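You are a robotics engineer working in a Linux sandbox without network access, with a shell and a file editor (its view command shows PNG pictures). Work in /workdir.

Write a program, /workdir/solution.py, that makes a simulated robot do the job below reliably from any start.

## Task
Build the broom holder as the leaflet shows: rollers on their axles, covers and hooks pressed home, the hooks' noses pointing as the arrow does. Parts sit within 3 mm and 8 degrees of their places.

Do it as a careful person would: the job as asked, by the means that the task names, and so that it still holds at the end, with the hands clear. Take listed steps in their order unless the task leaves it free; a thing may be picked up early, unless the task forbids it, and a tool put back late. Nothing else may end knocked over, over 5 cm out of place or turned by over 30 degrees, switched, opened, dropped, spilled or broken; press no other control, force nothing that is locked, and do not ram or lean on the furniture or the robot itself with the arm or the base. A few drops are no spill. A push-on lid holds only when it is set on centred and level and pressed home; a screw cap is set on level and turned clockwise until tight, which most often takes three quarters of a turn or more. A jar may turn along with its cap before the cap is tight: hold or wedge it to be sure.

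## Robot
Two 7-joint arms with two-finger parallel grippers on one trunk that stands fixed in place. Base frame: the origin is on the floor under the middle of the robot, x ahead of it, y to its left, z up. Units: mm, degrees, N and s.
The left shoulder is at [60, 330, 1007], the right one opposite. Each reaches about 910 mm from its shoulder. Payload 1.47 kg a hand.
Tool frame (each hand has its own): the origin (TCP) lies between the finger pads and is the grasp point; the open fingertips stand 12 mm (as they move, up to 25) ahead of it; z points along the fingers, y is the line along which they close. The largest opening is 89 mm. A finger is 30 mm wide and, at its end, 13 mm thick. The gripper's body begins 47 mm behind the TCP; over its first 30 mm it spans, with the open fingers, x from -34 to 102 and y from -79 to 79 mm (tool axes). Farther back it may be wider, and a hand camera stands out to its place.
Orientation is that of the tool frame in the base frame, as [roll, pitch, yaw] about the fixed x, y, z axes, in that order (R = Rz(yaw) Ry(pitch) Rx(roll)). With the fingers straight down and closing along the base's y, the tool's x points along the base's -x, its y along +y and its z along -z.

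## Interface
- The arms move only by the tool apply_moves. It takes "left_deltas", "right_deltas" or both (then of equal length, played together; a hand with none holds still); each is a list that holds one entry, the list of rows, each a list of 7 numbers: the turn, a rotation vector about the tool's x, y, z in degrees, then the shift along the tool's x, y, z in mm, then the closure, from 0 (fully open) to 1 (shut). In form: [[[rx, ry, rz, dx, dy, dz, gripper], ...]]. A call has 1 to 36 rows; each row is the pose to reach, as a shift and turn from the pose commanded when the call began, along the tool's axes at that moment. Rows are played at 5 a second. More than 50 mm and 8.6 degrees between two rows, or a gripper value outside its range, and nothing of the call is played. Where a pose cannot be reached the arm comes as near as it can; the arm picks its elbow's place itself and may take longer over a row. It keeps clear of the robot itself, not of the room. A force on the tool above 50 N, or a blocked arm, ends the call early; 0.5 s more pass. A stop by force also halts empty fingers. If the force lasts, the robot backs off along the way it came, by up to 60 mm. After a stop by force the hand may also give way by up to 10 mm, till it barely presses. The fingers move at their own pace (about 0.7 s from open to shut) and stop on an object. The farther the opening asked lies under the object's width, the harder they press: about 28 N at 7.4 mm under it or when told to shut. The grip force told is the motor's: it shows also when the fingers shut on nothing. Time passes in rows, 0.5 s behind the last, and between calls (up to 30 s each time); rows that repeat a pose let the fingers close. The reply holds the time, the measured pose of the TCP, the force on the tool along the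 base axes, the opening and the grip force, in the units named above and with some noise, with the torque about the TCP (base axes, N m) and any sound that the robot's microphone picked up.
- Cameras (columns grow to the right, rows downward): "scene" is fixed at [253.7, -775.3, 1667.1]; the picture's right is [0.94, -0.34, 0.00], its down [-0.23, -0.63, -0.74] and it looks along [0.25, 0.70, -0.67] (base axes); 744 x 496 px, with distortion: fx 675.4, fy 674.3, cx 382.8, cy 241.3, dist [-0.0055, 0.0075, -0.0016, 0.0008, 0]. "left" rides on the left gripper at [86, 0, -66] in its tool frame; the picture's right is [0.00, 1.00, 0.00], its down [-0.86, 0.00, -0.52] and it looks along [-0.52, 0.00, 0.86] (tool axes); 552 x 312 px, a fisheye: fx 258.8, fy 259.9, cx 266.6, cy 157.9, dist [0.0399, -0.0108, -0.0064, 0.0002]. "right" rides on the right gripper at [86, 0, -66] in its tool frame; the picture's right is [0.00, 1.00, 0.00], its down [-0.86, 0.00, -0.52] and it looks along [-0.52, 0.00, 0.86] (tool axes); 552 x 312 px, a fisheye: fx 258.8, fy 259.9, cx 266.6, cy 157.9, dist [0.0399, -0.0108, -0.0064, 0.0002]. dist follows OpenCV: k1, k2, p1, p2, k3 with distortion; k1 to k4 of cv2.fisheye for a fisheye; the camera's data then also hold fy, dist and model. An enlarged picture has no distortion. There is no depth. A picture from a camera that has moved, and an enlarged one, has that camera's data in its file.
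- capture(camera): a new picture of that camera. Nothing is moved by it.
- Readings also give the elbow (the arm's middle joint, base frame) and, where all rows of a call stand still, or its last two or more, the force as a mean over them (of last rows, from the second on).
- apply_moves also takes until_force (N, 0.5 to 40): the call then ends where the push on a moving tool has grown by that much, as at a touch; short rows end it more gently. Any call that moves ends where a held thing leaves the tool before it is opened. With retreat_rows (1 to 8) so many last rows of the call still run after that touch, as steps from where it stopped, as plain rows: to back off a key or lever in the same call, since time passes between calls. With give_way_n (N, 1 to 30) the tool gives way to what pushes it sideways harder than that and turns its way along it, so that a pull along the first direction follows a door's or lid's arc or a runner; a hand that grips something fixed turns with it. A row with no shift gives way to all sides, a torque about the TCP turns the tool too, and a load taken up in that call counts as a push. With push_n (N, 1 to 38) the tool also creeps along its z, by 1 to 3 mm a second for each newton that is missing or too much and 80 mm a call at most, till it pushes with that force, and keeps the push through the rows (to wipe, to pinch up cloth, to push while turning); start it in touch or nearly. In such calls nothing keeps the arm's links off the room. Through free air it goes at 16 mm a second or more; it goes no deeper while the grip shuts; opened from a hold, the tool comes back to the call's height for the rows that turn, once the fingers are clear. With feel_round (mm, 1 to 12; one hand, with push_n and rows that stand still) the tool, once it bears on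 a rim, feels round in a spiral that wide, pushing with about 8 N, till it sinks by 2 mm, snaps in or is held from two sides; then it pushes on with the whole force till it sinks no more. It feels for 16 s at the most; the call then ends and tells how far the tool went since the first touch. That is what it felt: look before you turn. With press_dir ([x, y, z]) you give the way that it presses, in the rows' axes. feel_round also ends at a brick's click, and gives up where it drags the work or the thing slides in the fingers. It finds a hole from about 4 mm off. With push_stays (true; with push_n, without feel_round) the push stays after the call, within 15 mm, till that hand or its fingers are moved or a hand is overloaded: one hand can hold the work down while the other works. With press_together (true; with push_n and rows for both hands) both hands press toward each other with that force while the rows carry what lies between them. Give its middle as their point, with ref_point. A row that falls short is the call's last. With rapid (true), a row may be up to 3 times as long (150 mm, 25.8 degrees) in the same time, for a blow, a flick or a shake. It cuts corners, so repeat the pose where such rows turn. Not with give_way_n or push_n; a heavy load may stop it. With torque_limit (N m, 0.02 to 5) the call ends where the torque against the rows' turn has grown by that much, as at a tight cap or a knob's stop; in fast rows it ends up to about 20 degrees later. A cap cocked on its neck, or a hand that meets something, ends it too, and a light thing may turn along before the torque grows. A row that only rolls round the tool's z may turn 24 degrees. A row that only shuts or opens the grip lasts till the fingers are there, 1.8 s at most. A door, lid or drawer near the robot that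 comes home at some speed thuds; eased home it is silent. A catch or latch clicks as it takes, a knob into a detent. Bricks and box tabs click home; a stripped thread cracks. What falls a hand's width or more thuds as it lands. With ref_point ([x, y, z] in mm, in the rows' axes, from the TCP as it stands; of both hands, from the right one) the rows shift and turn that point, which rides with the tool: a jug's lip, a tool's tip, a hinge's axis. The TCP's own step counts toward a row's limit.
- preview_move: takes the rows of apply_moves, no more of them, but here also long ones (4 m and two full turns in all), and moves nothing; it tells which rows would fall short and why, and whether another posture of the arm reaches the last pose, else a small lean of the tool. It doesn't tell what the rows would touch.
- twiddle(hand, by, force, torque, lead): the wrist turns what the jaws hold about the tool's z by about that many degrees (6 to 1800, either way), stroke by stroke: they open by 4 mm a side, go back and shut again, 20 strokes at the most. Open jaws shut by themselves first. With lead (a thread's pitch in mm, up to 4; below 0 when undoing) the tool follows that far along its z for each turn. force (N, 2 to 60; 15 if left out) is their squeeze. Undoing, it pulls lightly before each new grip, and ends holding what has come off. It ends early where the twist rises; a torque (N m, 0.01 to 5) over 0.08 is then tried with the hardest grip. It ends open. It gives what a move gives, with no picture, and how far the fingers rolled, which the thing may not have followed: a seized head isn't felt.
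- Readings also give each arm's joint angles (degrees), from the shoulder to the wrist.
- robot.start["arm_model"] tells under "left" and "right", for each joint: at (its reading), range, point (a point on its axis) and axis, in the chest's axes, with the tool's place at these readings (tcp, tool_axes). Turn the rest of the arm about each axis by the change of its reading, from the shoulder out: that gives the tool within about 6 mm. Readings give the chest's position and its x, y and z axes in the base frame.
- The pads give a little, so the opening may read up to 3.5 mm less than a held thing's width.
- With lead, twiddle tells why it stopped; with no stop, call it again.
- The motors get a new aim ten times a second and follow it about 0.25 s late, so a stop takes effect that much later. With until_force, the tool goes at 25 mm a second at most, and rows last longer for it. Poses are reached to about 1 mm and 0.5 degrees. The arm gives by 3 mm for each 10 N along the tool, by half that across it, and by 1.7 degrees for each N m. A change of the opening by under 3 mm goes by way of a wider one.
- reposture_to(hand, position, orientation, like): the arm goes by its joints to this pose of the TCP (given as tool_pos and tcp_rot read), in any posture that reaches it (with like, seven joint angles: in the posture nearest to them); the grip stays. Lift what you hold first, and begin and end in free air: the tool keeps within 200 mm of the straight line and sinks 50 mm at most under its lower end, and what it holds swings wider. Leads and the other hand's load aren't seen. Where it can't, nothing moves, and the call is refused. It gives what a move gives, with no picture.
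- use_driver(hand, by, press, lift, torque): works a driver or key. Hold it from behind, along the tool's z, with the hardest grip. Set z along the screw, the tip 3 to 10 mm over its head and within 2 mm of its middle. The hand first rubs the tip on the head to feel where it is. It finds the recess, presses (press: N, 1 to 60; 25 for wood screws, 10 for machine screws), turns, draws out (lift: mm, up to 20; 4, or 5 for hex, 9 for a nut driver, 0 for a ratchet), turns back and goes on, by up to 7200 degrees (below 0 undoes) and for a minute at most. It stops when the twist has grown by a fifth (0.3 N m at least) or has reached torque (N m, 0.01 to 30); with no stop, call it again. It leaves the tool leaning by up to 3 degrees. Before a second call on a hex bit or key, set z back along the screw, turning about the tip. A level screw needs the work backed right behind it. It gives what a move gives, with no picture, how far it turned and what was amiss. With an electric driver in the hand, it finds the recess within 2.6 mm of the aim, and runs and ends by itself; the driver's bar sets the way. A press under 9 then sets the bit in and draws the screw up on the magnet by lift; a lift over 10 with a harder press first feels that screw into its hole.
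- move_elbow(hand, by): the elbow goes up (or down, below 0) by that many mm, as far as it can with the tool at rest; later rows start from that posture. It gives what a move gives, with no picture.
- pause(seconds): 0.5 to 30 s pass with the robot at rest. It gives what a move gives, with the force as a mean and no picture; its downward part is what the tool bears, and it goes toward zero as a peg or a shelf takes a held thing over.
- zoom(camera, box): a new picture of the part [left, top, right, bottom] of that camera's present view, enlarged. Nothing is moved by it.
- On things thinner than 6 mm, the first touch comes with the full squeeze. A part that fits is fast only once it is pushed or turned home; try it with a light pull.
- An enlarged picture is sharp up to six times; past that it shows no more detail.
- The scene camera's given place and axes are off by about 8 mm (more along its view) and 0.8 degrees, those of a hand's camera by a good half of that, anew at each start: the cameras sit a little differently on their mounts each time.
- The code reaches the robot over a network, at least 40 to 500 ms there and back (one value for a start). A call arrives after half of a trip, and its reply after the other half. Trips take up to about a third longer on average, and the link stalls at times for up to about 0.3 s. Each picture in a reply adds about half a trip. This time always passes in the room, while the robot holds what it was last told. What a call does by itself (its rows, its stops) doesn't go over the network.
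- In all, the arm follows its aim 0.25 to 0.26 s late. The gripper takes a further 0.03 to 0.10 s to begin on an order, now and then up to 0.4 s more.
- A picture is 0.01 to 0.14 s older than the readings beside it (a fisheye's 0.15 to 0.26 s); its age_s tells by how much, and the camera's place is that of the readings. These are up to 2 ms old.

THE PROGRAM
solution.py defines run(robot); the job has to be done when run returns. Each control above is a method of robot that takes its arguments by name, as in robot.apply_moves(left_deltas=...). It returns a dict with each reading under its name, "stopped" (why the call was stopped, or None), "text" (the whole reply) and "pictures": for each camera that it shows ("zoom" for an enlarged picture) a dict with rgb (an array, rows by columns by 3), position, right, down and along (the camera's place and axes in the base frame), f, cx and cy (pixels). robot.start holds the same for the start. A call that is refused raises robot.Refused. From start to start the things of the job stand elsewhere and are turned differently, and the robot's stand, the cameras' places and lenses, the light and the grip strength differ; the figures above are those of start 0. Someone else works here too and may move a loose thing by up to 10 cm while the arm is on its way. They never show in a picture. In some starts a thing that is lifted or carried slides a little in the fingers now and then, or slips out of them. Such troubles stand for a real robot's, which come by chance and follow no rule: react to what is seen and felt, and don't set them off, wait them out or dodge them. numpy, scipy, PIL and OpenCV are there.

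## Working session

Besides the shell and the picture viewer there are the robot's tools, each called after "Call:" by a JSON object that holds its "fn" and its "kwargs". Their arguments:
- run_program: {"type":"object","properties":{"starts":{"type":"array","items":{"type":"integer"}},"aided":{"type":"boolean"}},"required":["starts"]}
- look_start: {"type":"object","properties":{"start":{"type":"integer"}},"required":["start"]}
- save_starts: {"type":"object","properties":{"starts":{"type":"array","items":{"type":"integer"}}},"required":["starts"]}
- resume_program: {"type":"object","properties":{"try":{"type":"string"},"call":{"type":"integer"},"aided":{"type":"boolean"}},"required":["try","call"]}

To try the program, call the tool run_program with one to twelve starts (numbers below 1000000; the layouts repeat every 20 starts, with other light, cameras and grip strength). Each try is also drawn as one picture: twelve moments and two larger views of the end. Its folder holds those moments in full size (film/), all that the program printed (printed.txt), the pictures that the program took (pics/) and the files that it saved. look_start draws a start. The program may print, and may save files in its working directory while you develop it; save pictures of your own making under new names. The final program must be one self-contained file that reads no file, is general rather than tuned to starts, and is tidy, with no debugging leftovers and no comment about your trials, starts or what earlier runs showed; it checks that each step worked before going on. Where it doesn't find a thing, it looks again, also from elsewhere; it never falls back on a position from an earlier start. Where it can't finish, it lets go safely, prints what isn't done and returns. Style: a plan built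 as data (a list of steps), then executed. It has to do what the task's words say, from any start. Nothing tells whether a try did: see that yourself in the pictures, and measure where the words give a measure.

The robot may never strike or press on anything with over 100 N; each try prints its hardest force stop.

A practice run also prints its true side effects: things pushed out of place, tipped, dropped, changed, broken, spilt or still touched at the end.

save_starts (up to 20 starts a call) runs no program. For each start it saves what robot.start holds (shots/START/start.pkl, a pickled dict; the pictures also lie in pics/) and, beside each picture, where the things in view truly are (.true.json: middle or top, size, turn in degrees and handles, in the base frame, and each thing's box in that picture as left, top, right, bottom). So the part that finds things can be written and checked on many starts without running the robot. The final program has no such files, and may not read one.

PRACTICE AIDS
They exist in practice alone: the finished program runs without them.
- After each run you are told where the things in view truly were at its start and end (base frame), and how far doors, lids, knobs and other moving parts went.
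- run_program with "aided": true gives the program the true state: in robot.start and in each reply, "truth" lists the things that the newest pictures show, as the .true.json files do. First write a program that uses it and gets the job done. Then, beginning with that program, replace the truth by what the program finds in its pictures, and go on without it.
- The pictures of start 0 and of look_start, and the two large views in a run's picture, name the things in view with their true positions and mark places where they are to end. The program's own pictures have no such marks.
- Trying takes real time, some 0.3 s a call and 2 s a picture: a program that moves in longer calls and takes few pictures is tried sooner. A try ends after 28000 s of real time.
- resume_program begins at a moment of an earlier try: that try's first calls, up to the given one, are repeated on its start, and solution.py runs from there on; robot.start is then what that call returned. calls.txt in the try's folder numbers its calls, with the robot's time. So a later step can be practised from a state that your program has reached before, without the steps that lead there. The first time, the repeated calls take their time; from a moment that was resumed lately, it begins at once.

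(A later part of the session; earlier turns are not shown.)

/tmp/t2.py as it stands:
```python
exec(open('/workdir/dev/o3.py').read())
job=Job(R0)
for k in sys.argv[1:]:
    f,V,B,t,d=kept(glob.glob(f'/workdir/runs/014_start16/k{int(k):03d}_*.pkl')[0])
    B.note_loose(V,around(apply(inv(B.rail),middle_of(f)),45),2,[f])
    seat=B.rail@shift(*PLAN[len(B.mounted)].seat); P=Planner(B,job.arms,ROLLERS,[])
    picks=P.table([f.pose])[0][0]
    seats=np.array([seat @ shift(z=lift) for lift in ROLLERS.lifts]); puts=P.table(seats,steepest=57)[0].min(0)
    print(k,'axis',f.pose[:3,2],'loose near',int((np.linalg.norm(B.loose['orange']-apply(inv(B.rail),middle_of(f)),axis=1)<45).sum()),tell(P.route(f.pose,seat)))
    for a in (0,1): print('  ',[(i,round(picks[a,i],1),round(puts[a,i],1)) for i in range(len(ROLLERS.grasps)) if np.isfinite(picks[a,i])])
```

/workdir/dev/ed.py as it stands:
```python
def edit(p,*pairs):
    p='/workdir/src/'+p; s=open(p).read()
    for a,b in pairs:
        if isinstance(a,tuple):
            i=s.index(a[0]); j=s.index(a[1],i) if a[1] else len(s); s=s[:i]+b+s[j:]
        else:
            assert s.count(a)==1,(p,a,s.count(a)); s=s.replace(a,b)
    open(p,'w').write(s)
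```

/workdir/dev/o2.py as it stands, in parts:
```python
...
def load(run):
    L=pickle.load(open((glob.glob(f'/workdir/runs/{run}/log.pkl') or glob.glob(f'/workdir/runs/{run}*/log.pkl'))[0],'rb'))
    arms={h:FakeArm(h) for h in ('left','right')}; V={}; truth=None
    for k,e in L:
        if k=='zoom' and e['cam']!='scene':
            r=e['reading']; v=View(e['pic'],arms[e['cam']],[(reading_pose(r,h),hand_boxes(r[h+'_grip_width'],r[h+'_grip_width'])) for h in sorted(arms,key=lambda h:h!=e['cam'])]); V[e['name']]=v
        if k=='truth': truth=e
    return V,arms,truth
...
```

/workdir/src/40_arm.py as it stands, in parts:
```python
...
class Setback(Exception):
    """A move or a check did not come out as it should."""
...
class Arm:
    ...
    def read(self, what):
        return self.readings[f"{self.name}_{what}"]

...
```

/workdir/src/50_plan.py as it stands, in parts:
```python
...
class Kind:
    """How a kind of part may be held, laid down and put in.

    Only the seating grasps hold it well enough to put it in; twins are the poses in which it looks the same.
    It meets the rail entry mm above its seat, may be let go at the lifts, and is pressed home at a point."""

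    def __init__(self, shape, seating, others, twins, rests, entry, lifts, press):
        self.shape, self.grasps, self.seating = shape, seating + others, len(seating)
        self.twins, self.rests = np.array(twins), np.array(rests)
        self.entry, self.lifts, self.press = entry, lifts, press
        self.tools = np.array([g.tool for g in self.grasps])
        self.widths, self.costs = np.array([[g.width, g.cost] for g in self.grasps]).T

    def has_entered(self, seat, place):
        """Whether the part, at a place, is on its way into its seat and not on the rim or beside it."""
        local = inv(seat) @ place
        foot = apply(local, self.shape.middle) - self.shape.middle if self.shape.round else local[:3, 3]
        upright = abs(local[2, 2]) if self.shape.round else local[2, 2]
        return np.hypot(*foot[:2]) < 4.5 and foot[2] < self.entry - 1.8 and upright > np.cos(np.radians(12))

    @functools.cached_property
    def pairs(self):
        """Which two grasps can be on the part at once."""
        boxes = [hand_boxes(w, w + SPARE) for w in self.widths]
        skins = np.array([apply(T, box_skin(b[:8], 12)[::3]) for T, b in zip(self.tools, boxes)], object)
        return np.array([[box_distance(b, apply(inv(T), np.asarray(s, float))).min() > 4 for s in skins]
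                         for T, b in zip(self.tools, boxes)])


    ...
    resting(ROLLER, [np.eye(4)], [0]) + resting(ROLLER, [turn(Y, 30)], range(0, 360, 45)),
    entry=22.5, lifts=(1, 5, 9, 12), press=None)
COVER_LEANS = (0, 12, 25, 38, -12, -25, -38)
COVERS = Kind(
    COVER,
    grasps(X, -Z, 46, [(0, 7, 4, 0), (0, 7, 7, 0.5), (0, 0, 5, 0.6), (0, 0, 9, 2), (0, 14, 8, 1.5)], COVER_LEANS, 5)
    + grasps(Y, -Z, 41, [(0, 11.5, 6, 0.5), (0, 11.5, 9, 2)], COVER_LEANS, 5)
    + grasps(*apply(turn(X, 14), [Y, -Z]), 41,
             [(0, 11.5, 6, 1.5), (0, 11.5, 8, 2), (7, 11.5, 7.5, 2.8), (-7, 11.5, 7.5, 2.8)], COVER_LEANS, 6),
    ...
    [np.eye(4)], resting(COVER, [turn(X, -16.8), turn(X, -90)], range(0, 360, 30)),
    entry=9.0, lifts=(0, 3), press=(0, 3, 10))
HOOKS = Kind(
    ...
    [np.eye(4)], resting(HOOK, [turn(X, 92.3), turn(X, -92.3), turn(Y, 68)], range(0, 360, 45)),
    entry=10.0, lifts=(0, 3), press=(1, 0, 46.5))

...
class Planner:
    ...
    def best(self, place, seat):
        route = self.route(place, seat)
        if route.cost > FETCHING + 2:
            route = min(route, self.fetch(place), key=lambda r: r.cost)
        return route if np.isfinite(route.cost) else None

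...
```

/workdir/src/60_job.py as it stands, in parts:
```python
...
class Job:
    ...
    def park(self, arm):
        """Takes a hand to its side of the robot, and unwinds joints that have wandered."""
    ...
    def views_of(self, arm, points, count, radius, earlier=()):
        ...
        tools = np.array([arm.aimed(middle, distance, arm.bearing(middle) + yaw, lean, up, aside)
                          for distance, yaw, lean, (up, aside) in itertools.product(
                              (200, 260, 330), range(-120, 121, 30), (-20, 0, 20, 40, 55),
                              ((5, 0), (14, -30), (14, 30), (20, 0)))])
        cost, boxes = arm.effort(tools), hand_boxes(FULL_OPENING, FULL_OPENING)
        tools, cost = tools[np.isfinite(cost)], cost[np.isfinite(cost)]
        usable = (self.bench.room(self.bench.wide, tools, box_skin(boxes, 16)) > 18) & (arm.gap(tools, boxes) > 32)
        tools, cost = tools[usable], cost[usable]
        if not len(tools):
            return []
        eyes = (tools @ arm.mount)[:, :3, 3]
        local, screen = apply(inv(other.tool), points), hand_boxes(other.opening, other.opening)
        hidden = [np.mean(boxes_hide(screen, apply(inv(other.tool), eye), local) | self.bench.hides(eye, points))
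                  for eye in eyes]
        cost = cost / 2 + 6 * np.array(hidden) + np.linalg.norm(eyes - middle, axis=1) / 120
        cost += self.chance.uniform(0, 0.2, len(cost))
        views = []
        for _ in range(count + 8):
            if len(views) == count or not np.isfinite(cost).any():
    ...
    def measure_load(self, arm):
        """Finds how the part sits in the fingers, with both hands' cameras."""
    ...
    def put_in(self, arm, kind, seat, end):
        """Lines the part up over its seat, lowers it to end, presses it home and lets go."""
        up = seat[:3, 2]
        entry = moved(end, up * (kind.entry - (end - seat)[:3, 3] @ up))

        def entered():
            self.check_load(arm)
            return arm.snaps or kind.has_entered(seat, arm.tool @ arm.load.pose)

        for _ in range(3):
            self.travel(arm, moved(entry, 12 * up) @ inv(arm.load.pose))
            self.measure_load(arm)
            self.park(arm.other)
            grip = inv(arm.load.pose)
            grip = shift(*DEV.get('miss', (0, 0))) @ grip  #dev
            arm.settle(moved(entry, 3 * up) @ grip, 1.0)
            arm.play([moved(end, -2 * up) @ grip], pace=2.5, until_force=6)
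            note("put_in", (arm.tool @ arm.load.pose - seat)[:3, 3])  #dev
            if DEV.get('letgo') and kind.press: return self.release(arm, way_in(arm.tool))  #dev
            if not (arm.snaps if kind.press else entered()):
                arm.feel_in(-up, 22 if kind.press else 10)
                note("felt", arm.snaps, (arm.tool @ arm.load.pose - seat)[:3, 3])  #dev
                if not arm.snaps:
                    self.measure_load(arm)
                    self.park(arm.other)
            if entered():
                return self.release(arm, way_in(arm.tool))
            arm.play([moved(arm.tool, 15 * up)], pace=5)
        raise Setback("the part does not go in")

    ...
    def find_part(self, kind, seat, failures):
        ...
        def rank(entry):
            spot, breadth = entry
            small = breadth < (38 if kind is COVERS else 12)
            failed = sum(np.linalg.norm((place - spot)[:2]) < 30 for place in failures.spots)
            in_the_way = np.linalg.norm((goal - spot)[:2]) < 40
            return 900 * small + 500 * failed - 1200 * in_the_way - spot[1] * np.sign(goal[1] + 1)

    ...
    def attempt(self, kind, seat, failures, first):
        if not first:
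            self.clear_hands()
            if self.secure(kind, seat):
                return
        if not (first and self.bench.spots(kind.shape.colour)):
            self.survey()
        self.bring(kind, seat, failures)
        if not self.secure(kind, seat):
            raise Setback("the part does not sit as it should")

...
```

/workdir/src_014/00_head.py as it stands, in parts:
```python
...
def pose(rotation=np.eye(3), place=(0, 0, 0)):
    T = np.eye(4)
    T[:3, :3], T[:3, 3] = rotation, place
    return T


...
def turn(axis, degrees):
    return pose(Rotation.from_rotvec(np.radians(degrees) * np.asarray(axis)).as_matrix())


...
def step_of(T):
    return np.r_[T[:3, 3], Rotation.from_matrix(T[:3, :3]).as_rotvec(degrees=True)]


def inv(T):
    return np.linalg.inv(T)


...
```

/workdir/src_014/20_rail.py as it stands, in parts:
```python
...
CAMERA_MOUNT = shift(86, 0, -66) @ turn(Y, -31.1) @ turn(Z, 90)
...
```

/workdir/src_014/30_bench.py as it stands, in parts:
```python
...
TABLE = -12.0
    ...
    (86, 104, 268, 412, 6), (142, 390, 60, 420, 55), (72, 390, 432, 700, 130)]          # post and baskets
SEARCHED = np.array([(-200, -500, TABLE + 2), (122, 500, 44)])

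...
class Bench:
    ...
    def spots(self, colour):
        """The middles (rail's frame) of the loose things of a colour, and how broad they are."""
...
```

Call:
{"fn": "run_program", "kwargs": {"starts": [16,7,13,6,10,11,14,19], "aided": true}}

```text
start 16: the program ran to its end; ended at 853 s after 391 calls; force stops 0; side effects: none; picture: runs/015_start16/film.png
truly, at the start (base frame, mm): orange roller middle [506.0, 319.0, 762.0], turned -173.0 degrees; orange roller middle [443.0, -173.0, 773.0], turned 36.0 degrees; green roller cover middle [457.0, 62.0, 768.0], turned 143.0 degrees; green roller cover middle [470.0, 180.0, 768.0], turned 172.0 degrees; green hook middle [482.0, -340.0, 769.0], turned -52.0 degrees; green hook middle [612.0, -323.0, 769.0], turned -126.0 degrees; green hook middle [531.0, -442.0, 769.0], turned 90.0 degrees; holder kit board middle [545.0, -80.0, 763.0], turned -90.0 degrees; holder rail middle [590.0, -80.0, 778.0], turned -90.0 degrees; holder leaflet middle [819.0, -268.0, 883.0], turned -88.0 degrees; white post middle [685.0, 260.0, 759.0], turned -178.0 degrees; cream foot middle [785.0, 138.0, 762.0], turned -28.0 degrees; cream foot middle [791.0, 100.0, 762.0], turned -69.0 degrees; bell foot middle [682.0, 371.0, 781.0], turned -91.0 degrees; front white basket middle [825.0, 132.0, 777.0], turned -93.0 degrees
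truly, at the end (base frame, mm): orange roller middle [598.0, -25.0, 781.0], turned -136.0 degrees; orange roller middle [599.0, -157.0, 781.0], turned -39.0 degrees; green roller cover middle [599.0, -167.0, 794.0], turned -90.0 degrees; green roller cover middle [599.0, -35.0, 795.0], turned -90.0 degrees; green hook middle [571.0, -79.0, 796.0], turned -88.0 degrees; green hook middle [571.0, 45.0, 797.0], turned -91.0 degrees; green hook middle [573.0, -203.0, 796.0], turned -87.0 degrees; bell foot middle [682.0, 371.0, 781.0], turned -91.0 degrees; white post middle [685.0, 260.0, 759.0], turned -178.0 degrees; bell foot middle [687.0, 656.0, 781.0], turned -91.0 degrees; footed beige basket middle [771.0, 512.0, 792.0], turned -91.0 degrees

start 7: the program ran to its end; ended at 1088 s after 448 calls; force stops 0; side effects: none; picture: runs/015_start7/film.png
truly, at the start (base frame, mm): orange roller middle [638.0, 467.0, 761.0], turned 6.0 degrees; orange roller middle [721.0, 286.0, 762.0], turned -83.0 degrees; green roller cover middle [528.0, 468.0, 756.0], turned 110.0 degrees; green roller cover middle [555.0, 304.0, 768.0], turned 135.0 degrees; green hook middle [515.0, -208.0, 769.0], turned 7.0 degrees; green hook middle [511.0, 59.0, 769.0], turned -65.0 degrees; green hook middle [680.0, -253.0, 769.0], turned -73.0 degrees; holder kit board middle [595.0, 70.0, 763.0], turned -90.0 degrees; holder rail middle [640.0, 70.0, 778.0], turned -90.0 degrees; holder leaflet middle [852.0, -130.0, 883.0], turned -98.0 degrees; white post middle [735.0, 410.0, 759.0], turned -178.0 degrees; bell foot middle [732.0, 521.0, 781.0], turned -91.0 degrees
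truly, at the end (base frame, mm): orange roller middle [647.0, 123.0, 781.0], turned -179.0 degrees; orange roller middle [647.0, -9.0, 781.0], turned -13.0 degrees; green roller cover middle [647.0, -19.0, 794.0], turned -90.0 degrees; green roller cover middle [647.0, 113.0, 794.0], turned -91.0 degrees; green hook middle [620.0, 69.0, 796.0], turned -90.0 degrees; green hook middle [620.0, 193.0, 796.0], turned -91.0 degrees; green hook middle [620.0, -55.0, 796.0], turned -90.0 degrees; bell foot middle [732.0, 521.0, 781.0], turned -91.0 degrees; white post middle [735.0, 410.0, 759.0], turned -178.0 degrees
the left roller on its axle: the part is no longer where it was

start 13: the program ran to its end; ended at 909 s after 376 calls; force stops 0; side effects: none; picture: runs/015_start13/film.png
truly, at the start (base frame, mm): orange roller middle [496.0, 142.0, 773.0], turned -180.0 degrees; orange roller middle [613.0, 308.0, 761.0], turned 28.0 degrees; green roller cover middle [690.0, 94.0, 768.0], turned -89.0 degrees; green roller cover middle [481.0, 235.0, 763.0], turned -9.0 degrees; green hook middle [531.0, -207.0, 769.0], turned -174.0 degrees; green hook middle [497.0, -230.0, 769.0], turned 0.0 degrees; green hook middle [699.0, -245.0, 769.0], turned -73.0 degrees; holder rail middle [640.0, -80.0, 778.0], turned -90.0 degrees; holder kit board middle [595.0, -80.0, 763.0], turned -90.0 degrees; holder leaflet middle [843.0, -266.0, 883.0], turned -87.0 degrees; white post middle [735.0, 260.0, 759.0], turned -178.0 degrees
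truly, at the end (base frame, mm): orange roller middle [648.0, -159.0, 781.0], turned 137.0 degrees; orange roller middle [647.0, -26.0, 781.0], turned 40.0 degrees; green roller cover middle [648.0, -168.0, 794.0], turned -89.0 degrees; green roller cover middle [647.0, -36.0, 795.0], turned -90.0 degrees; green hook middle [620.0, -81.0, 797.0], turned -90.0 degrees; green hook middle [619.0, 43.0, 796.0], turned -89.0 degrees; green hook middle [621.0, -206.0, 797.0], turned -90.0 degrees; bell foot middle [732.0, 371.0, 781.0], turned -91.0 degrees

start 6: the program ran to its end; ended at 826 s after 353 calls; force stops 0; side effects: none; picture: runs/015_start6/film.png
truly, at the start (base frame, mm): orange roller middle [708.0, 142.0, 773.0], turned -62.0 degrees; orange roller middle [546.0, -65.0, 773.0], turned -175.0 degrees; green roller cover middle [783.0, 184.0, 756.0], turned 102.0 degrees; green roller cover middle [574.0, 23.0, 768.0], turned 162.0 degrees; green hook middle [625.0, -191.0, 769.0], turned -161.0 degrees; green hook middle [542.0, -151.0, 769.0], turned -151.0 degrees; green hook middle [636.0, -388.0, 769.0], turned 21.0 degrees
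truly, at the end (base frame, mm): orange roller middle [697.0, 23.0, 781.0], turned -75.0 degrees; orange roller middle [697.0, -109.0, 781.0], turned 177.0 degrees; green roller cover middle [698.0, -119.0, 794.0], turned -90.0 degrees; green roller cover middle [697.0, 14.0, 795.0], turned -90.0 degrees; green hook middle [670.0, -31.0, 796.0], turned -90.0 degrees; green hook middle [670.0, 93.0, 797.0], turned -92.0 degrees; green hook middle [670.0, -156.0, 797.0], turned -87.0 degrees; bell foot middle [782.0, 421.0, 781.0], turned -91.0 degrees

start 10: the program ran to its end; ended at 936 s after 393 calls; force stops 0; side effects: none; picture: runs/015_start10/film.png
truly, at the start (base frame, mm): orange roller middle [515.0, 181.0, 773.0], turned 68.0 degrees; orange roller middle [470.0, -42.0, 773.0], turned -9.0 degrees; green roller cover middle [512.0, 74.0, 768.0], turned 159.0 degrees; green roller cover middle [676.0, 64.0, 760.0], turned 91.0 degrees; green hook middle [510.0, -194.0, 769.0], turned 82.0 degrees; green hook middle [650.0, -263.0, 769.0], turned -90.0 degrees; green hook middle [516.0, -368.0, 769.0], turned 166.0 degrees; holder kit board middle [545.0, -30.0, 763.0], turned -90.0 degrees; holder rail middle [590.0, -30.0, 778.0], turned -90.0 degrees; holder leaflet middle [801.0, -236.0, 883.0], turned -83.0 degrees
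truly, at the end (base frame, mm): orange roller middle [598.0, 25.0, 781.0], turned 161.0 degrees; orange roller middle [599.0, -108.0, 781.0], turned -180.0 degrees; green roller cover middle [598.0, 15.0, 795.0], turned -90.0 degrees; green roller cover middle [599.0, -117.0, 794.0], turned -90.0 degrees; green hook middle [572.0, 95.0, 797.0], turned -89.0 degrees; green hook middle [572.0, -29.0, 796.0], turned -89.0 degrees; green hook middle [573.0, -153.0, 796.0], turned -89.0 degrees; bell foot middle [682.0, 421.0, 781.0], turned -91.0 degrees; white post middle [685.0, 310.0, 759.0], turned -178.0 degrees; footed beige basket middle [771.0, 562.0, 792.0], turned -91.0 degrees; bell foot middle [687.0, 706.0, 781.0], turned -91.0 degrees

start 11: the program ran to its end; ended at 927 s after 372 calls; force stops 0; side effects: none; picture: runs/015_start11/film.png
truly, at the start (base frame, mm): orange roller middle [622.0, 321.0, 773.0], turned -179.0 degrees; orange roller middle [664.0, 483.0, 773.0], turned 86.0 degrees; green roller cover middle [610.0, 377.0, 768.0], turned 172.0 degrees; green roller cover middle [528.0, 463.0, 763.0], turned -18.0 degrees; green hook middle [575.0, 90.0, 769.0], turned 103.0 degrees; green hook middle [564.0, -132.0, 769.0], turned -13.0 degrees; green hook middle [620.0, -285.0, 757.0], turned -100.0 degrees; holder kit board middle [645.0, 120.0, 763.0], turned -90.0 degrees; holder rail middle [690.0, 120.0, 778.0], turned -90.0 degrees
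truly, at the end (base frame, mm): orange roller middle [699.0, 41.0, 781.0], turned 153.0 degrees; orange roller middle [698.0, 173.0, 781.0], turned -101.0 degrees; green roller cover middle [699.0, 164.0, 795.0], turned -90.0 degrees; green roller cover middle [699.0, 32.0, 794.0], turned -90.0 degrees; green hook middle [671.0, 243.0, 797.0], turned -88.0 degrees; green hook middle [671.0, 119.0, 797.0], turned -92.0 degrees; green hook middle [672.0, -5.0, 796.0], turned -90.0 degrees
the left hook pressed home: the part is no longer where it was

start 14: the program ran to its end; ended at 1094 s after 424 calls; force stops 0; side effects: none; picture: runs/015_start14/film.png
truly, at the start (base frame, mm): orange roller middle [595.0, 466.0, 761.0], turned -177.0 degrees; orange roller middle [525.0, 476.0, 761.0], turned 177.0 degrees; green roller cover middle [482.0, 221.0, 763.0], turned -74.0 degrees; green roller cover middle [485.0, 416.0, 763.0], turned -3.0 degrees; green hook middle [527.0, -59.0, 769.0], turned 15.0 degrees; green hook middle [571.0, -89.0, 769.0], turned -1.0 degrees; green hook middle [531.0, -275.0, 769.0], turned 100.0 degrees; holder kit board middle [595.0, 70.0, 763.0], turned -90.0 degrees; holder rail middle [640.0, 70.0, 778.0], turned -90.0 degrees; holder leaflet middle [842.0, -122.0, 883.0], turned -92.0 degrees
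truly, at the end (base frame, mm): orange roller middle [649.0, -7.0, 781.0], turned -157.0 degrees; orange roller middle [648.0, 125.0, 781.0], turned -31.0 degrees; green roller cover middle [648.0, 115.0, 795.0], turned -89.0 degrees; green roller cover middle [649.0, -17.0, 794.0], turned -90.0 degrees; green hook middle [621.0, 195.0, 796.0], turned -90.0 degrees; green hook middle [621.0, 71.0, 797.0], turned -92.0 degrees; green hook middle [622.0, -53.0, 796.0], turned -90.0 degrees; bell foot middle [732.0, 521.0, 781.0], turned -91.0 degrees; white post middle [735.0, 410.0, 759.0], turned -178.0 degrees
the right cover pressed home: no cover is found that can be picked

start 19: the program ran to its end; ended at 839 s after 372 calls; force stops 0; side effects: none; picture: runs/015_start19/film.png
truly, at the start (base frame, mm): orange roller middle [535.0, 195.0, 773.0], turned -161.0 degrees; orange roller middle [496.0, 12.0, 773.0], turned 45.0 degrees; green roller cover middle [481.0, 316.0, 762.0], turned 167.0 degrees; green roller cover middle [506.0, 442.0, 763.0], turned -17.0 degrees; green hook middle [555.0, -226.0, 769.0], turned 30.0 degrees; green hook middle [557.0, 63.0, 769.0], turned -100.0 degrees; green hook middle [582.0, -157.0, 769.0], turned 25.0 degrees; holder kit board middle [595.0, 70.0, 763.0], turned -90.0 degrees; holder rail middle [640.0, 70.0, 778.0], turned -90.0 degrees
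truly, at the end (base frame, mm): orange roller middle [647.0, 125.0, 781.0], turned 107.0 degrees; orange roller middle [648.0, -7.0, 781.0], turned 5.0 degrees; green roller cover middle [649.0, -17.0, 794.0], turned -90.0 degrees; green roller cover middle [647.0, 115.0, 795.0], turned -89.0 degrees; green hook middle [623.0, -54.0, 796.0], turned -91.0 degrees; green hook middle [621.0, 70.0, 796.0], turned -90.0 degrees; green hook middle [620.0, 194.0, 796.0], turned -89.0 degrees; bell foot middle [732.0, 521.0, 781.0], turned -91.0 degrees; white post middle [735.0, 410.0, 759.0], turned -178.0 degrees
```

```bash
cd /workdir; cat > dev/sum.sh <<'E'
#!/bin/bash
# sum.sh batch : one line per step
for d in /workdir/runs/$1_start*; do echo "== $(basename $d) $(grep '^# rail' $d/log.txt | cut -c7-70)"
awk '/^# =====/{if(l)print l; l=$4" "$5":"} /^# route/{l=l" ["$3" "$4" "($5=="HAND"?"H "$6:$5)"]"} /^# SETBACK/{$1="";l=l" !!"$0} /^# pressed/{l=l" P"$3} /^# felt/{l=l" f"$3} /^# travel fell/{l=l" SHORT"} /left the tool/{l=l" DROP"} /passed its limit/{l=l" FORCE"} /repos /{l=l" repos"} /^# way/{if($4<0.9)l=l" way"$4} /^# seat/{l=l" s"$4"/t"$NF} END{print l}' $d/log.txt; done
E
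chmod +x dev/sum.sh; dev/sum.sh 015 | cut -c1-260
```

```text
== 015_start10  [589.9 -30.4 762.1   0.    0.    0. ] [ 0.1  0.2 -0.3  0.  -0. 
left roller: [2.4 r:2 seat] s0.96/t0
right roller: [2.2 r:6 seat] s0.97/t0
left cover: repos [1.0 r:0 seat] f1 s0.86/t0
right cover: [None  ] [7.3 l:106 REST] [1.6 r:39 seat] f1 s0.84/t1
left hook: [5.0 l:83 H r:15] f1 s0.92/t3
middle hook: [22.4 r:w14 FETCH] [4.6 l:83 H r:15] f1 s0.90/t0
right hook: [5.9 r:83 H l:4] f1 s0.87/t1
== 015_start11  [689.7 119.7 762.4   0.1   0.    0.1] [ 0.1 -0.3  0.5 -0.  -0. 
left roller: [3.4 l:14 seat] s0.97/t0
right roller: [7.4 l:17 seat] s0.92/t0
left cover: [5.5 l:48 REST] [1.9 l:7 seat] f1 s0.88/t1
right cover: [3.8 l:43 seat] f1 s0.86/t2
left hook: [8.3 r:83 H l:14] !! SETBACK the part is no longer where it was s0.00/t92 [7.5 r:83 H l:14] repos repos f1 s0.86/t1
middle hook: [7.1 l:68 H r:16] f1 s0.88/t1
right hook: [5.3 r:47 H l:15] f1 s0.79/t0
== 015_start13  [639.8 -80.4 762.3  -0.    0.    0.1] [ 0.3 -0.1 -0.3 -0.  -0. 
 repos
left roller: [3.6 l:14 seat] s0.92/t0
right roller: [2.3 r:6 seat] s0.95/t0
left cover: [3.0 r:47 seat] f1 s0.93/t1
right cover: [None  ] [4.9 l:38 seat] f1 s0.91/t1
left hook: [22.1 r:w38 FETCH] [5.4 l:68 H r:15] f1 s0.86/t1
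middle hook: [6.2 r:83 H l:4] f1 s0.88/t2
right hook: [9.3 r:79 H l:13] f1 s0.82/t3
== 015_start14  [639.7  69.6 762.7   0.    0.    0. ] [ 0.   0.4 -1.   0.   0.1
left roller: [2.8 l:6 seat] s0.97/t0
right roller: [3.5 l:14 seat] s0.91/t0
left cover: [21.9 l:w40 FETCH] [2.2 l:46 seat] repos f1 s0.95/t1
right cover: [None  ] [None  ] [None  ] !! SETBACK no cover is found that can be picked s0.00/t1 [5.3 l:48 REST] [1.6 r:0 seat] f1 s0.87/t0
left hook: [6.9 l:83 H r:17] f1 s0.89/t1
middle hook: [7.7 l:78 H r:23] repos f1 s0.86/t1
right hook: [6.0 r:68 H l:4] f1 s0.91/t1 repos
== 015_start16  [589.8 -80.1 762.    0.1   0.    0.1] [ 0.2 -0.1  0.2 -0.  -0. 
left roller: [8.6 l:34 REST] [2.5 r:6 seat] s0.97/t0
right roller: [2.1 r:6 seat] repos s0.94/t0
left cover: [1.6 r:1 seat] f1 s0.94/t2
right cover: [None  ] [1.3 r:0 seat] repos f1 s0.88/t1
left hook: [22.2 r:w54 FETCH] [4.3 l:68 H r:14] f1 s0.92/t1
middle hook: [5.8 r:68 H l:4] f1 s0.87/t0
right hook: [7.7 r:78 H l:13] f1 s0.87/t1
== 015_start19  [639.9  69.5 762.3  -0.    0.    0. ] [ 0.3 -0.  -0.4  0.   0. 
left roller: [2.4 l:5 seat] s0.96/t0
right roller: [2.4 r:6 seat] s0.94/t0
left cover: [4.1 l:86 seat] f1 s0.94/t2
right cover: [3.2 l:84 seat] f1 s0.90/t2
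left hook: [21.7 r:w54 FETCH] [13.3 r:81 REST] [5.0 l:83 H r:17] f1 s0.93/t1
middle hook: [5.1 l:83 H r:15] f1 s0.94/t1
right hook: [5.7 r:68 H l:4] f1 s0.95/t2
== 015_start6  [689.7 -30.4 762.1  -0.    0.1   0.1] [-0.  -0.  -0.   0.  -0. 
left roller: [4.0 l:10 seat] s0.96/t0
right roller: [2.5 r:6 seat] s0.92/t0
left cover: [11.9 l:113 REST] [2.4 r:2 seat] f1 s0.92/t2
right cover: [2.1 r:47 seat] f1 s0.94/t0
left hook: [5.5 l:83 H r:16] f1 s0.94/t1
middle hook: [7.1 r:83 H l:4] f1 s0.93/t0
right hook: [7.9 r:78 H l:13] way0.69 f1 s0.81/t4
== 015_start7  [639.8  69.5 762.3  -0.    0.    0. ] [ 0.1 -0.2 -0.1 -0.  -0. 
left roller: [2.5 l:5 seat] !! SETBACK the part is no longer where it was s0.00/t90 [2.6 l:5 seat] s0.97/t0
right roller: [21.3 l:w28 FETCH] [21.0 r:w24 FETCH] [12.1 l:34 REST] [2.3 r:6 seat] s0.86/t180
left cover: [22.4 l:w54 FETCH] [1.7 l:7 seat] f1 s0.90/t0
right cover: [2.2 r:35 seat] f1 s0.96/t1
left hook: repos [6.3 l:68 H r:17] f1 s0.87/t0
middle hook: [7.3 r:68 H l:5] f1 s0.84/t0
right hook: [5.7 r:68 H l:4] f1 s0.87/t1 repos
```

```bash
cd /workdir; grep "^# \(survey\|examine\|=====\|route\|SETB\|take\)" runs/015_start14/log.txt | head -32 | cut -c1-240; echo; grep "^# \(survey\|examine\|=====\|route\|SETB\|take\|gripped\)" runs/015_start7/log.txt | head -28 | cut -c1-240;  echo; grep "^# \(survey\|examine\|=====\|route\|SETB\|take\|gripped\)" runs/015_start11/log.txt | sed -n '/left hook/,$p' | head -10 | cut -c1-240; grep "^# survey" runs/015_start1[036]/log.txt | cut -c1-240
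```

```text
# ===== the left roller on its axle
# survey [('green', [(-162.0, 152.0, 45), (-160.0, 346.0, 43), (-120.0, -125.0, 18), (-115.0, -344.0, 19), (-73.0, -154.0, 18)]), ('orange', [(-116.0, 404.0, 26), (-48.0, 394.0, 29)])]
# examine roller [524.9 475.9 764.8] sup 0.95 miss 0.15 at [525.  475.9 761.5] tilt 1 | err [-0.  -0.1  0.5] true tilt 0
# route 2.8 l:6  seat lean 29/30 z 780
# take sup 0.98 miss 0.10 at [524.9 476.  761.5] tilt 1 moved 0.14
# ===== the right roller on its axle
# examine roller [595.  465.6 765. ] sup 0.96 miss 0.14 at [595.1 465.9 761.5] tilt 1 | err [ 0.1 -0.1  0.5] true tilt 0
# route 3.5 l:14  seat lean 29/30 z 780
# take sup 0.92 miss 0.17 at [595.  466.2 761.3] tilt 1 moved 0.39
# ===== the left cover pressed home
# examine cover [481.  221.6 767.2] sup 0.83 miss 0.24 at [482.3 221.2 763. ] tilt 29 | err [ 0.3  0.2 -0. ] true tilt 29
# route 21.9 l:w40  FETCH lean 0
# take sup 0.91 miss 0.18 at [482.2 221.3 762.9] tilt 29 moved 0.21
# examine cover [543.5  89.  776.5] sup 0.95 miss 0.14 at [544.5  89.3 769. ] tilt 17 | err [-0.5  0.3  1. ] true tilt 17
# route 2.2 l:46  seat lean 5/12 z 798
# take sup 0.96 miss 0.12 at [544.9  89.5 769.1] tilt 16 moved 0.48
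# ===== the right cover pressed home
# examine cover [ 528.9 -276.6  769.3] sup 0.31 miss 0.49 at [ 532.6 -275.3  781.9] tilt 73 | err [-114.4 -389.3  -13.1] true tilt 1
# examine cover [ 527.6 -278.5  770.3] sup 0.28 miss 0.50 at [ 538.9 -273.9  774.9] tilt 172 | err [-108.1 -387.9  -20.1] true tilt 1
# route None
# examine cover [574.5 -82.3 770.5] sup 0.37 miss 0.35 at [571.8 -93.7 779.6] tilt 60 | err [ -75.2 -207.7  -15.4] true tilt 1
# examine cover [568.9 -83.9 771.2] sup 0.23 miss 0.53 at [572.1 -72.9 782.6] tilt 75 | err [ -74.9 -186.9  -12.4] true tilt 1
# route None
# examine cover [522.7 -55.5 770.9] sup 0.29 miss 0.52 at [527.4 -66.  779.4] tilt 48 | err [-119.6 -180.   -15.6] true tilt 1
# examine cover [523.  -55.1 770.8] sup 0.30 miss 0.44 at [528.4 -65.7 777.3] tilt 52 | err [-118.6 -179.7  -17.7] true tilt 1
# route None
# SETBACK no cover is found that can be picked
# survey [('green', [(-160.0, 346.0, 47), (-119.0, -126.0, 19), (-116.0, -344.0, 21), (-74.0, -154.0, 19)]), ('orange', [])]
# examine cover [482.6 416.5 769.7] sup 0.92 miss 0.17 at [484.9 416.3 763.6] tilt 39 | err [-0.1  0.3  0.6] true tilt 39
# route 5.3 l:48  REST lean 1/21 z 770
# take sup 0.93 miss 0.15 at [484.4 416.3 763.7] tilt 40 moved 0.57
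# examine cover [540.7  69.3 775.7] sup 0.96 miss 0.12 at [540.5  70.1 768.6] tilt 16 | err [-0.5  0.1  0.6] true tilt 17

# ===== the left roller on its axle
# survey [('green', [(-126.0, -6.0, 16), (-122.0, -269.0, 18), (-114.0, 394.0, 47), (-86.0, 234.0, 46), (40.0, -317.0, 29)]), ('orange', [(-7.0, 395.0, 29), (72.0, 218.0, 29)])]
# examine roller [638.2 466.8 764.2] sup 0.97 miss 0.10 at [638.2 466.8 761. ] tilt 1 | err [ 0.2 -0.2 -0. ] true tilt 0
# route 2.5 l:5  seat lean 14/15 z 779
# take sup 0.00 miss 1.74 at [638.2 466.7 761.1] tilt 1 moved 0.15
# SETBACK the part is no longer where it was
# survey [('green', [(-126.0, -6.0, 18), (-123.0, -269.0, 16), (-114.0, 395.0, 47), (-86.0, 234.0, 41), (40.0, -316.0, 29)]), ('orange', [(-6.0, 481.0, 26), (74.0, 218.0, 29)])]
# examine roller [639.4 555.2 764.4] sup 0.97 miss 0.12 at [639.5 554.8 760.9] tilt 0 | err [ 0.5 -0.2 -0.1] true tilt 0
# route 2.6 l:5  seat lean 15/15 z 779
# take sup 0.99 miss 0.06 at [639.1 554.8 760.9] tilt 0 moved 0.35
# gripped 25.7 26
# ===== the right roller on its axle
# examine roller [720.1 287.4 763.9] sup 0.86 miss 0.21 at [721.5 285.8 762.5] tilt 90 | err [ 0.5 -0.2  0.5] true tilt 90
# route 21.3 l:w28  FETCH lean 12
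# take sup 0.89 miss 0.17 at [721.3 285.7 762.4] tilt 90 moved 0.3
# gripped 25.1 28
# examine roller [538.5 -30.8 776.7] sup 0.90 miss 0.21 at [539.2 -30.6 774.1] tilt 90 | err [0.2 0.4 0.1] true tilt 90
# route 21.0 r:w24  FETCH lean 12
# take sup 0.91 miss 0.18 at [539.4 -30.7 774.1] tilt 90 moved 0.19
# gripped 21.9 24
# examine roller [ 542.1 -103.8  774.7] sup 0.80 miss 0.22 at [ 540.  -109.8  774.1] tilt 89 | err [-0.   0.2  0.1] true tilt 90
# route 12.1 l:34  REST lean 17/45 z 767
# take sup 0.94 miss 0.14 at [ 539.8 -109.6  774. ] tilt 91 moved 0.28
# gripped 25.0 26
# examine roller [533.3 -36.5 775.8] sup 0.97 miss 0.11 at [533.7 -36.5 773.2] tilt 0 | err [-0.3 -0.5  0.2] true tilt 180
# route 2.3 r:6  seat lean 30/30 z 779
# take sup 0.89 miss 0.14 at [533.8 -36.7 772.9] tilt 0 moved 0.41
# gripped 26.5 26

# ===== the left hook pressed home
# examine hook [572.3  85.  770.2] sup 0.91 miss 0.18 at [575.   89.8 768.7] tilt 91 | err [-0.  -0.2 -0.3] true tilt 92
# route 8.3 r:83 HAND l:14 seat lean 1/0 z 773
# take sup 0.00 miss 0.00 at [575.   89.8 768.7] tilt 91 moved 0.0
# SETBACK the part is no longer where it was
# survey [('green', [(-130.0, -246.0, 18), (-106.0, -112.0, 25), (-72.0, -403.0, 42)]), ('orange', [])]
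# examine hook [586.6   5.6 772.3] sup 0.88 miss 0.24 at [591.    9.7 768.8] tilt 91 | err [-0.   0.7 -0.2] true tilt 92
# route 7.5 r:83 HAND l:14 seat lean 1/0 z 773
# take sup 0.95 miss 0.14 at [591.3   9.2 768.8] tilt 91 moved 0.61
# gripped 14.2 14
runs/015_start10/log.txt:# survey [('green', [(-80.0, 106.0, 47), (-71.0, -342.0, 24), (-87.0, -166.0, 24), (64.0, -231.0, 38), (85.0, 96.0, 48)]), ('orange', [(-120.0, -11.0, 32), (-76.0, 212.0, 32)])]
runs/015_start13/log.txt:# survey [('green', [(-163.0, 315.0, 42), (-127.0, -136.0, 25), (50.0, 174.0, 48), (64.0, -162.0, 38)]), ('orange', [(-144.0, 223.0, 32), (-30.0, 386.0, 29)])]
runs/015_start16/log.txt:# survey [('green', [(-133.0, 143.0, 46), (-121.0, 259.0, 48), (-106.0, -254.0, 16), (-66.0, -363.0, 26), (24.0, -239.0, 38)]), ('orange', [(-148.0, -89.0, 16), (-87.0, 397.0, 24)])]
```

```bash
cd /workdir; grep -A1 "examine roller" runs/015_start7/log.txt | grep kept; sed -i 's/014_start16/015_start7/' /tmp/t2.py; python /tmp/t2.py 10 12 | sed 's/np.float64//g' | cut -c1-250; python - <<'E'
import cv2,numpy as np,glob
a=[cv2.imread(f) for f in sorted(glob.glob('runs/015_start7/k01[0-3]_*.jpg'))]
cv2.imwrite('/tmp/a.png',np.vstack([np.hstack(a[:2])[:,:1200],np.hstack(a[2:])[:,:1200]]))
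E
```

```text
# kept 1
# kept 4
# kept 8
# kept 10
# kept 12
# kept 14
10 axis [ 0.94 -0.35 -0.  ] loose near 0 inf l:0  seat lean 90/0 z 771
   [(28, (0.0), (inf)), (33, (0.0), (inf)), (38, (0.0), (inf))]
   [(28, (0.0), (inf)), (33, (0.0), (inf)), (38, (0.0), (inf))]
12 axis [ 0.52 -0.85  0.02] loose near 0 8.1 l:34  REST lean 17/45 z 767
   [(28, (0.0), (inf)), (29, (0.4), (inf)), (33, (0.0), (inf)), (34, (0.5), (inf)), (38, (0.0), (inf)), (39, (0.6), (inf)), (41, (1.7), (inf))]
   [(28, (0.2), (inf)), (29, (0.9), (inf)), (30, (1.8), (inf)), (31, (0.2), (inf)), (32, (0.6), (inf)), (33, (0.2), (inf)), (34, (0.9), (inf)), (35, (1.8), (inf)), (36, (0.3), (inf)), (37, (0.7), (inf)), (38, (0.2), (inf)), (39, (0.9), (inf)), (40, (
```

View /tmp/a.png

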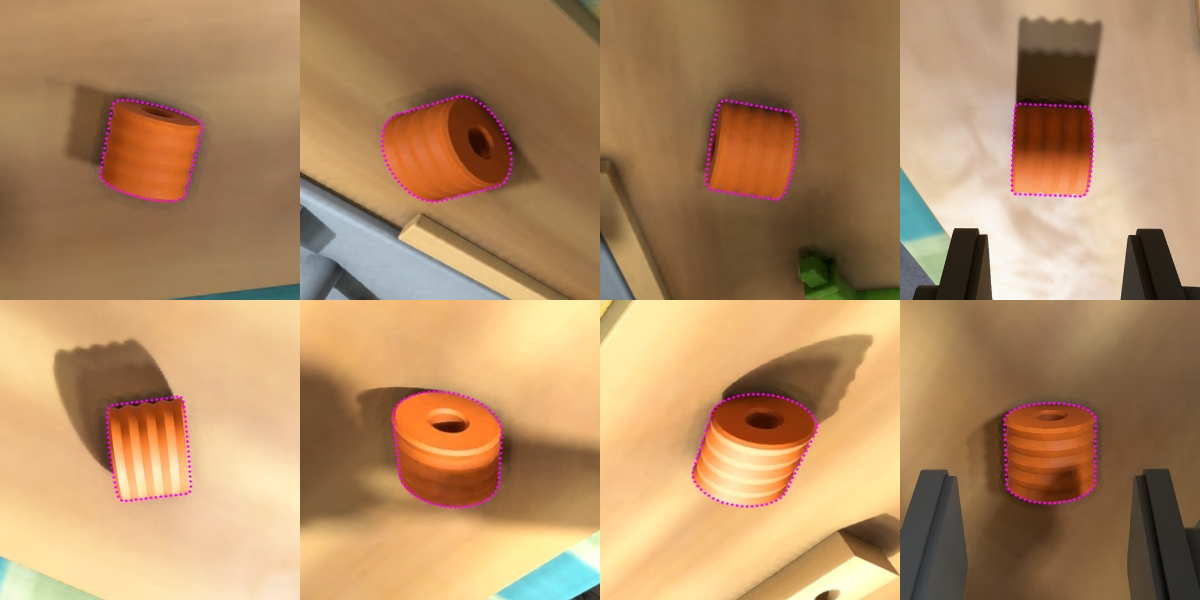

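```bash
cd /workdir; cat > /tmp/e.py <<'E'
exec(open('/workdir/dev/ed.py').read())
edit('50_plan.py',
("""        route = self.route(place, seat)
        if route.cost""","""        if self.kind.shape.round:    # its x is turned downward, so that the grasps of a lying one are level
            place = place @ turn(Z, np.degrees(np.arctan2(-place[2, 1], -place[2, 0])))
        route = self.route(place, seat)
        if route.cost"""),
("""    It meets the rail entry mm above its seat, may be let go at the lifts, and is pressed home at a point.\"\"\"

    def __init__(self, shape, seating, others, twins, rests, entry, lifts, press):""",
"""    From above it is at least breadth mm broad. It meets the rail entry mm above its seat, may be let go at
    the lifts, and is pressed home at a point.\"\"\"

    def __init__(self, shape, seating, others, twins, rests, breadth, entry, lifts, press):"""),
("""        self.entry, self.lifts, self.press = entry, lifts, press""","""        self.breadth, self.entry, self.lifts, self.press = breadth, entry, lifts, press"""),
("    entry=22.5,","    breadth=12, entry=22.5,"),("    entry=9.0,","    breadth=40, entry=9.0,"),("    entry=10.0,","    breadth=12, entry=10.0,"))
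edit('30_bench.py',("[(-200, -500, TABLE + 2), (122, 500, 44)]","[(-200, -560, TABLE + 2), (122, 560, 44)]"))
edit('60_job.py',
("""            small = breadth < (38 if kind is COVERS else 12)
""",""),
("return 900 * small + 500","return 900 * (breadth < kind.breadth) + 500"),
("""        if not (first and self.bench.spots(kind.shape.colour)):
""","""        if not (first and any(breadth >= kind.breadth for _, breadth in self.bench.spots(kind.shape.colour))):
"""),
("""                if not arm.snaps:
                    self.measure_load(arm)
                    self.park(arm.other)
""","""                if not arm.snaps:
                    with contextlib.suppress(Setback):
                        self.measure_load(arm)
                    self.park(arm.other)
"""),
("""        if not len(tools):
            return []
""","""        if not len(tools):
            raise Setback("there is no place to look from")
"""))
E
python /tmp/e.py; grep -n "views_of" src/*.py
```

```text
src/60_job.py:176:    def views_of(self, arm, points, count, radius, earlier=()):
src/60_job.py:239:            views += self.views_of(arm, point + 12 * np.vstack([X, Y, -X, -Y]), count, 65, views)
src/60_job.py:259:        views += self.views_of(arm.other, apply(place, shape.skin[::40]), 2, 60, views)
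src/60_job.py:388:        views = self.views_of(self.nearest(point, 100), apply(seat, kind.shape.skin[::40]), 3, 60)
```

```bash
cd /workdir; cat > /tmp/e.py <<'E'
exec(open('/workdir/dev/ed.py').read())
edit('60_job.py',
("""            raise Setback("there is no place to look from")
""","""            return []
"""))
E
python /tmp/e.py; cat > /tmp/t.py <<'E'
exec(open('/workdir/dev/o3.py').read())
for f in sorted(glob.glob('/workdir/shots/*/start.pkl'),key=lambda f:int(f.split('/')[-2])):
    st=pickle.load(open(f,'rb'))
    class R: start=st
    j=Job(R); out=[]
    for a in j.arms:
        p=st['pictures'][a.name]; C=pose(np.c_[p['right'],p['down'],p['along']],p['position'])
        out.append((step_of(inv(CAMERA_MOUNT)@inv(a.tool)@C).round(1).tolist(),round(p['f']),p['rgb'].shape[:2],np.round(a.shoulder).tolist()))
    print(f.split('/')[-2],out)
E
python /tmp/t.py
```

```text
0 [([0.2, -0.4, -0.6, 0.0, -0.1, -0.1], 259, (312, 552), [60.0, 330.0, 1007.0]), ([-0.2, 0.3, 0.3, 0.0, -0.1, -0.1], 259, (312, 552), [60.0, -330.0, 1007.0])]
1 [([0.1, -0.5, -0.7, 0.0, -0.0, 0.1], 259, (312, 552), [60.0, 330.0, 1007.0]), ([-0.3, 0.2, 0.2, 0.0, -0.0, 0.1], 259, (312, 552), [60.0, -330.0, 1007.0])]
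2 [([0.2, -0.0, -0.1, -0.1, 0.0, 0.0], 259, (312, 552), [60.0, 330.0, 1007.0]), ([-0.3, -1.4, -0.2, -0.1, 0.0, 0.0], 259, (312, 552), [60.0, -330.0, 1007.0])]
3 [([-0.1, -0.2, -0.6, -0.0, 0.1, 0.1], 259, (312, 552), [60.0, 330.0, 1007.0]), ([0.7, -0.6, -0.1, -0.0, 0.1, 0.1], 259, (312, 552), [60.0, -330.0, 1007.0])]
4 [([0.4, 0.2, -0.3, -0.0, -0.0, -0.0], 259, (312, 552), [60.0, 330.0, 1007.0]), ([-0.7, -0.7, -0.3, -0.0, -0.0, -0.0], 259, (312, 552), [60.0, -330.0, 1007.0])]
5 [([0.0, -0.1, -0.4, -0.0, -0.1, 0.1], 259, (312, 552), [60.0, 330.0, 1007.0]), ([-0.1, -1.1, -0.4, -0.1, -0.1, 0.1], 259, (312, 552), [60.0, -330.0, 1007.0])]
6 [([0.3, -0.5, -0.8, -0.1, -0.1, -0.1], 259, (312, 552), [60.0, 330.0, 1007.0]), ([-0.5, 0.0, 0.4, -0.1, -0.1, -0.1], 259, (312, 552), [60.0, -330.0, 1007.0])]
7 [([-0.3, 0.0, -0.4, 0.0, 0.1, 0.0], 259, (312, 552), [60.0, 330.0, 1007.0]), ([0.7, -1.0, -0.6, 0.0, 0.1, 0.1], 259, (312, 552), [60.0, -330.0, 1007.0])]
8 [([-0.1, -0.3, -0.8, 0.0, 0.0, -0.1], 259, (312, 552), [60.0, 330.0, 1007.0]), ([0.3, 0.4, 0.5, -0.0, 0.0, -0.1], 259, (312, 552), [60.0, -330.0, 1007.0])]
9 [([-0.2, -1.7, -0.6, -0.0, -0.0, 0.0], 259, (312, 552), [60.0, 330.0, 1007.0]), ([0.7, -0.5, -0.1, -0.0, -0.0, -0.0], 259, (312, 552), [60.0, -330.0, 1007.0])]
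10 [([-0.1, 0.1, -0.5, -0.0, -0.0, -0.1], 259, (312, 552), [60.0, 330.0, 1007.0]), ([0.9, -1.1, -0.2, 0.0, -0.1, -0.1], 259, (312, 552), [60.0, -330.0, 1007.0])]
11 [([-0.3, -0.6, 4.1, -0.1, 0.0, -0.1], 259, (312, 552), [60.0, 330.0, 1007.0]), ([0.8, 0.2, 0.1, -0.1, -0.0, 0.0], 259, (312, 552), [60.0, -330.0, 1007.0])]
12 [([-0.0, -0.3, -0.7, -0.1, 0.1, -0.0], 259, (312, 552), [60.0, 330.0, 1007.0]), ([0.5, 0.0, 0.0, -0.2, 0.1, -0.0], 259, (312, 552), [60.0, -330.0, 1007.0])]
13 [([-0.0, -0.1, -0.4, 0.1, 0.0, -0.1], 259, (312, 552), [60.0, 330.0, 1007.0]), ([-0.2, -0.9, -0.6, 0.1, 0.1, -0.1], 259, (312, 552), [60.0, -330.0, 1007.0])]
14 [([0.0, -0.2, -0.8, -0.0, 0.1, 0.1], 259, (312, 552), [60.0, 330.0, 1007.0]), ([0.6, 0.1, 0.3, -0.0, 0.0, 0.1], 259, (312, 552), [60.0, -330.0, 1007.0])]
15 [([-0.4, -0.2, -0.3, -0.1, -0.1, 0.0], 259, (312, 552), [60.0, 330.0, 1007.0]), ([1.1, -0.5, 0.2, -0.1, -0.1, 0.0], 259, (312, 552), [60.0, -330.0, 1007.0])]
16 [([0.2, 0.3, -0.4, 0.1, 0.1, -0.0], 259, (312, 552), [60.0, 330.0, 1007.0]), ([-0.1, -1.2, -0.8, 0.1, 0.1, -0.0], 259, (312, 552), [60.0, -330.0, 1007.0])]
17 [([-0.2, 0.1, -0.6, 0.0, -0.1, -0.0], 259, (312, 552), [60.0, 330.0, 1007.0]), ([0.8, -0.4, -0.3, -0.1, -0.1, -0.0], 259, (312, 552), [60.0, -330.0, 1007.0])]
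18 [([-0.3, -0.6, -0.7, -0.1, -0.0, 0.0], 259, (312, 552), [60.0, 330.0, 1007.0]), ([0.7, 0.0, 0.1, -0.1, -0.0, 0.0], 259, (312, 552), [60.0, -330.0, 1007.0])]
19 [([0.0, -0.6, 0.4, 0.0, 0.0, -0.0], 259, (312, 552), [60.0, 330.0, 1007.0]), ([-0.1, 0.5, 0.4, -0.0, -0.0, -0.0], 259, (312, 552), [60.0, -330.0, 1007.0])]
```

Call:
{"fn": "save_starts", "kwargs": {"starts": [1020,1021,5002,77003,900004]}}

```text
shots/1020: start.pkl, pics/000_scene.true.json, pics/000_right.true.json, pics/000_left.true.json
shots/1021: start.pkl, pics/000_scene.true.json, pics/000_right.true.json, pics/000_left.true.json
shots/5002: start.pkl, pics/000_scene.true.json, pics/000_right.true.json, pics/000_left.true.json
shots/77003: start.pkl, pics/000_scene.true.json, pics/000_right.true.json, pics/000_left.true.json
shots/900004: start.pkl, pics/000_scene.true.json, pics/000_right.true.json, pics/000_left.true.json
```

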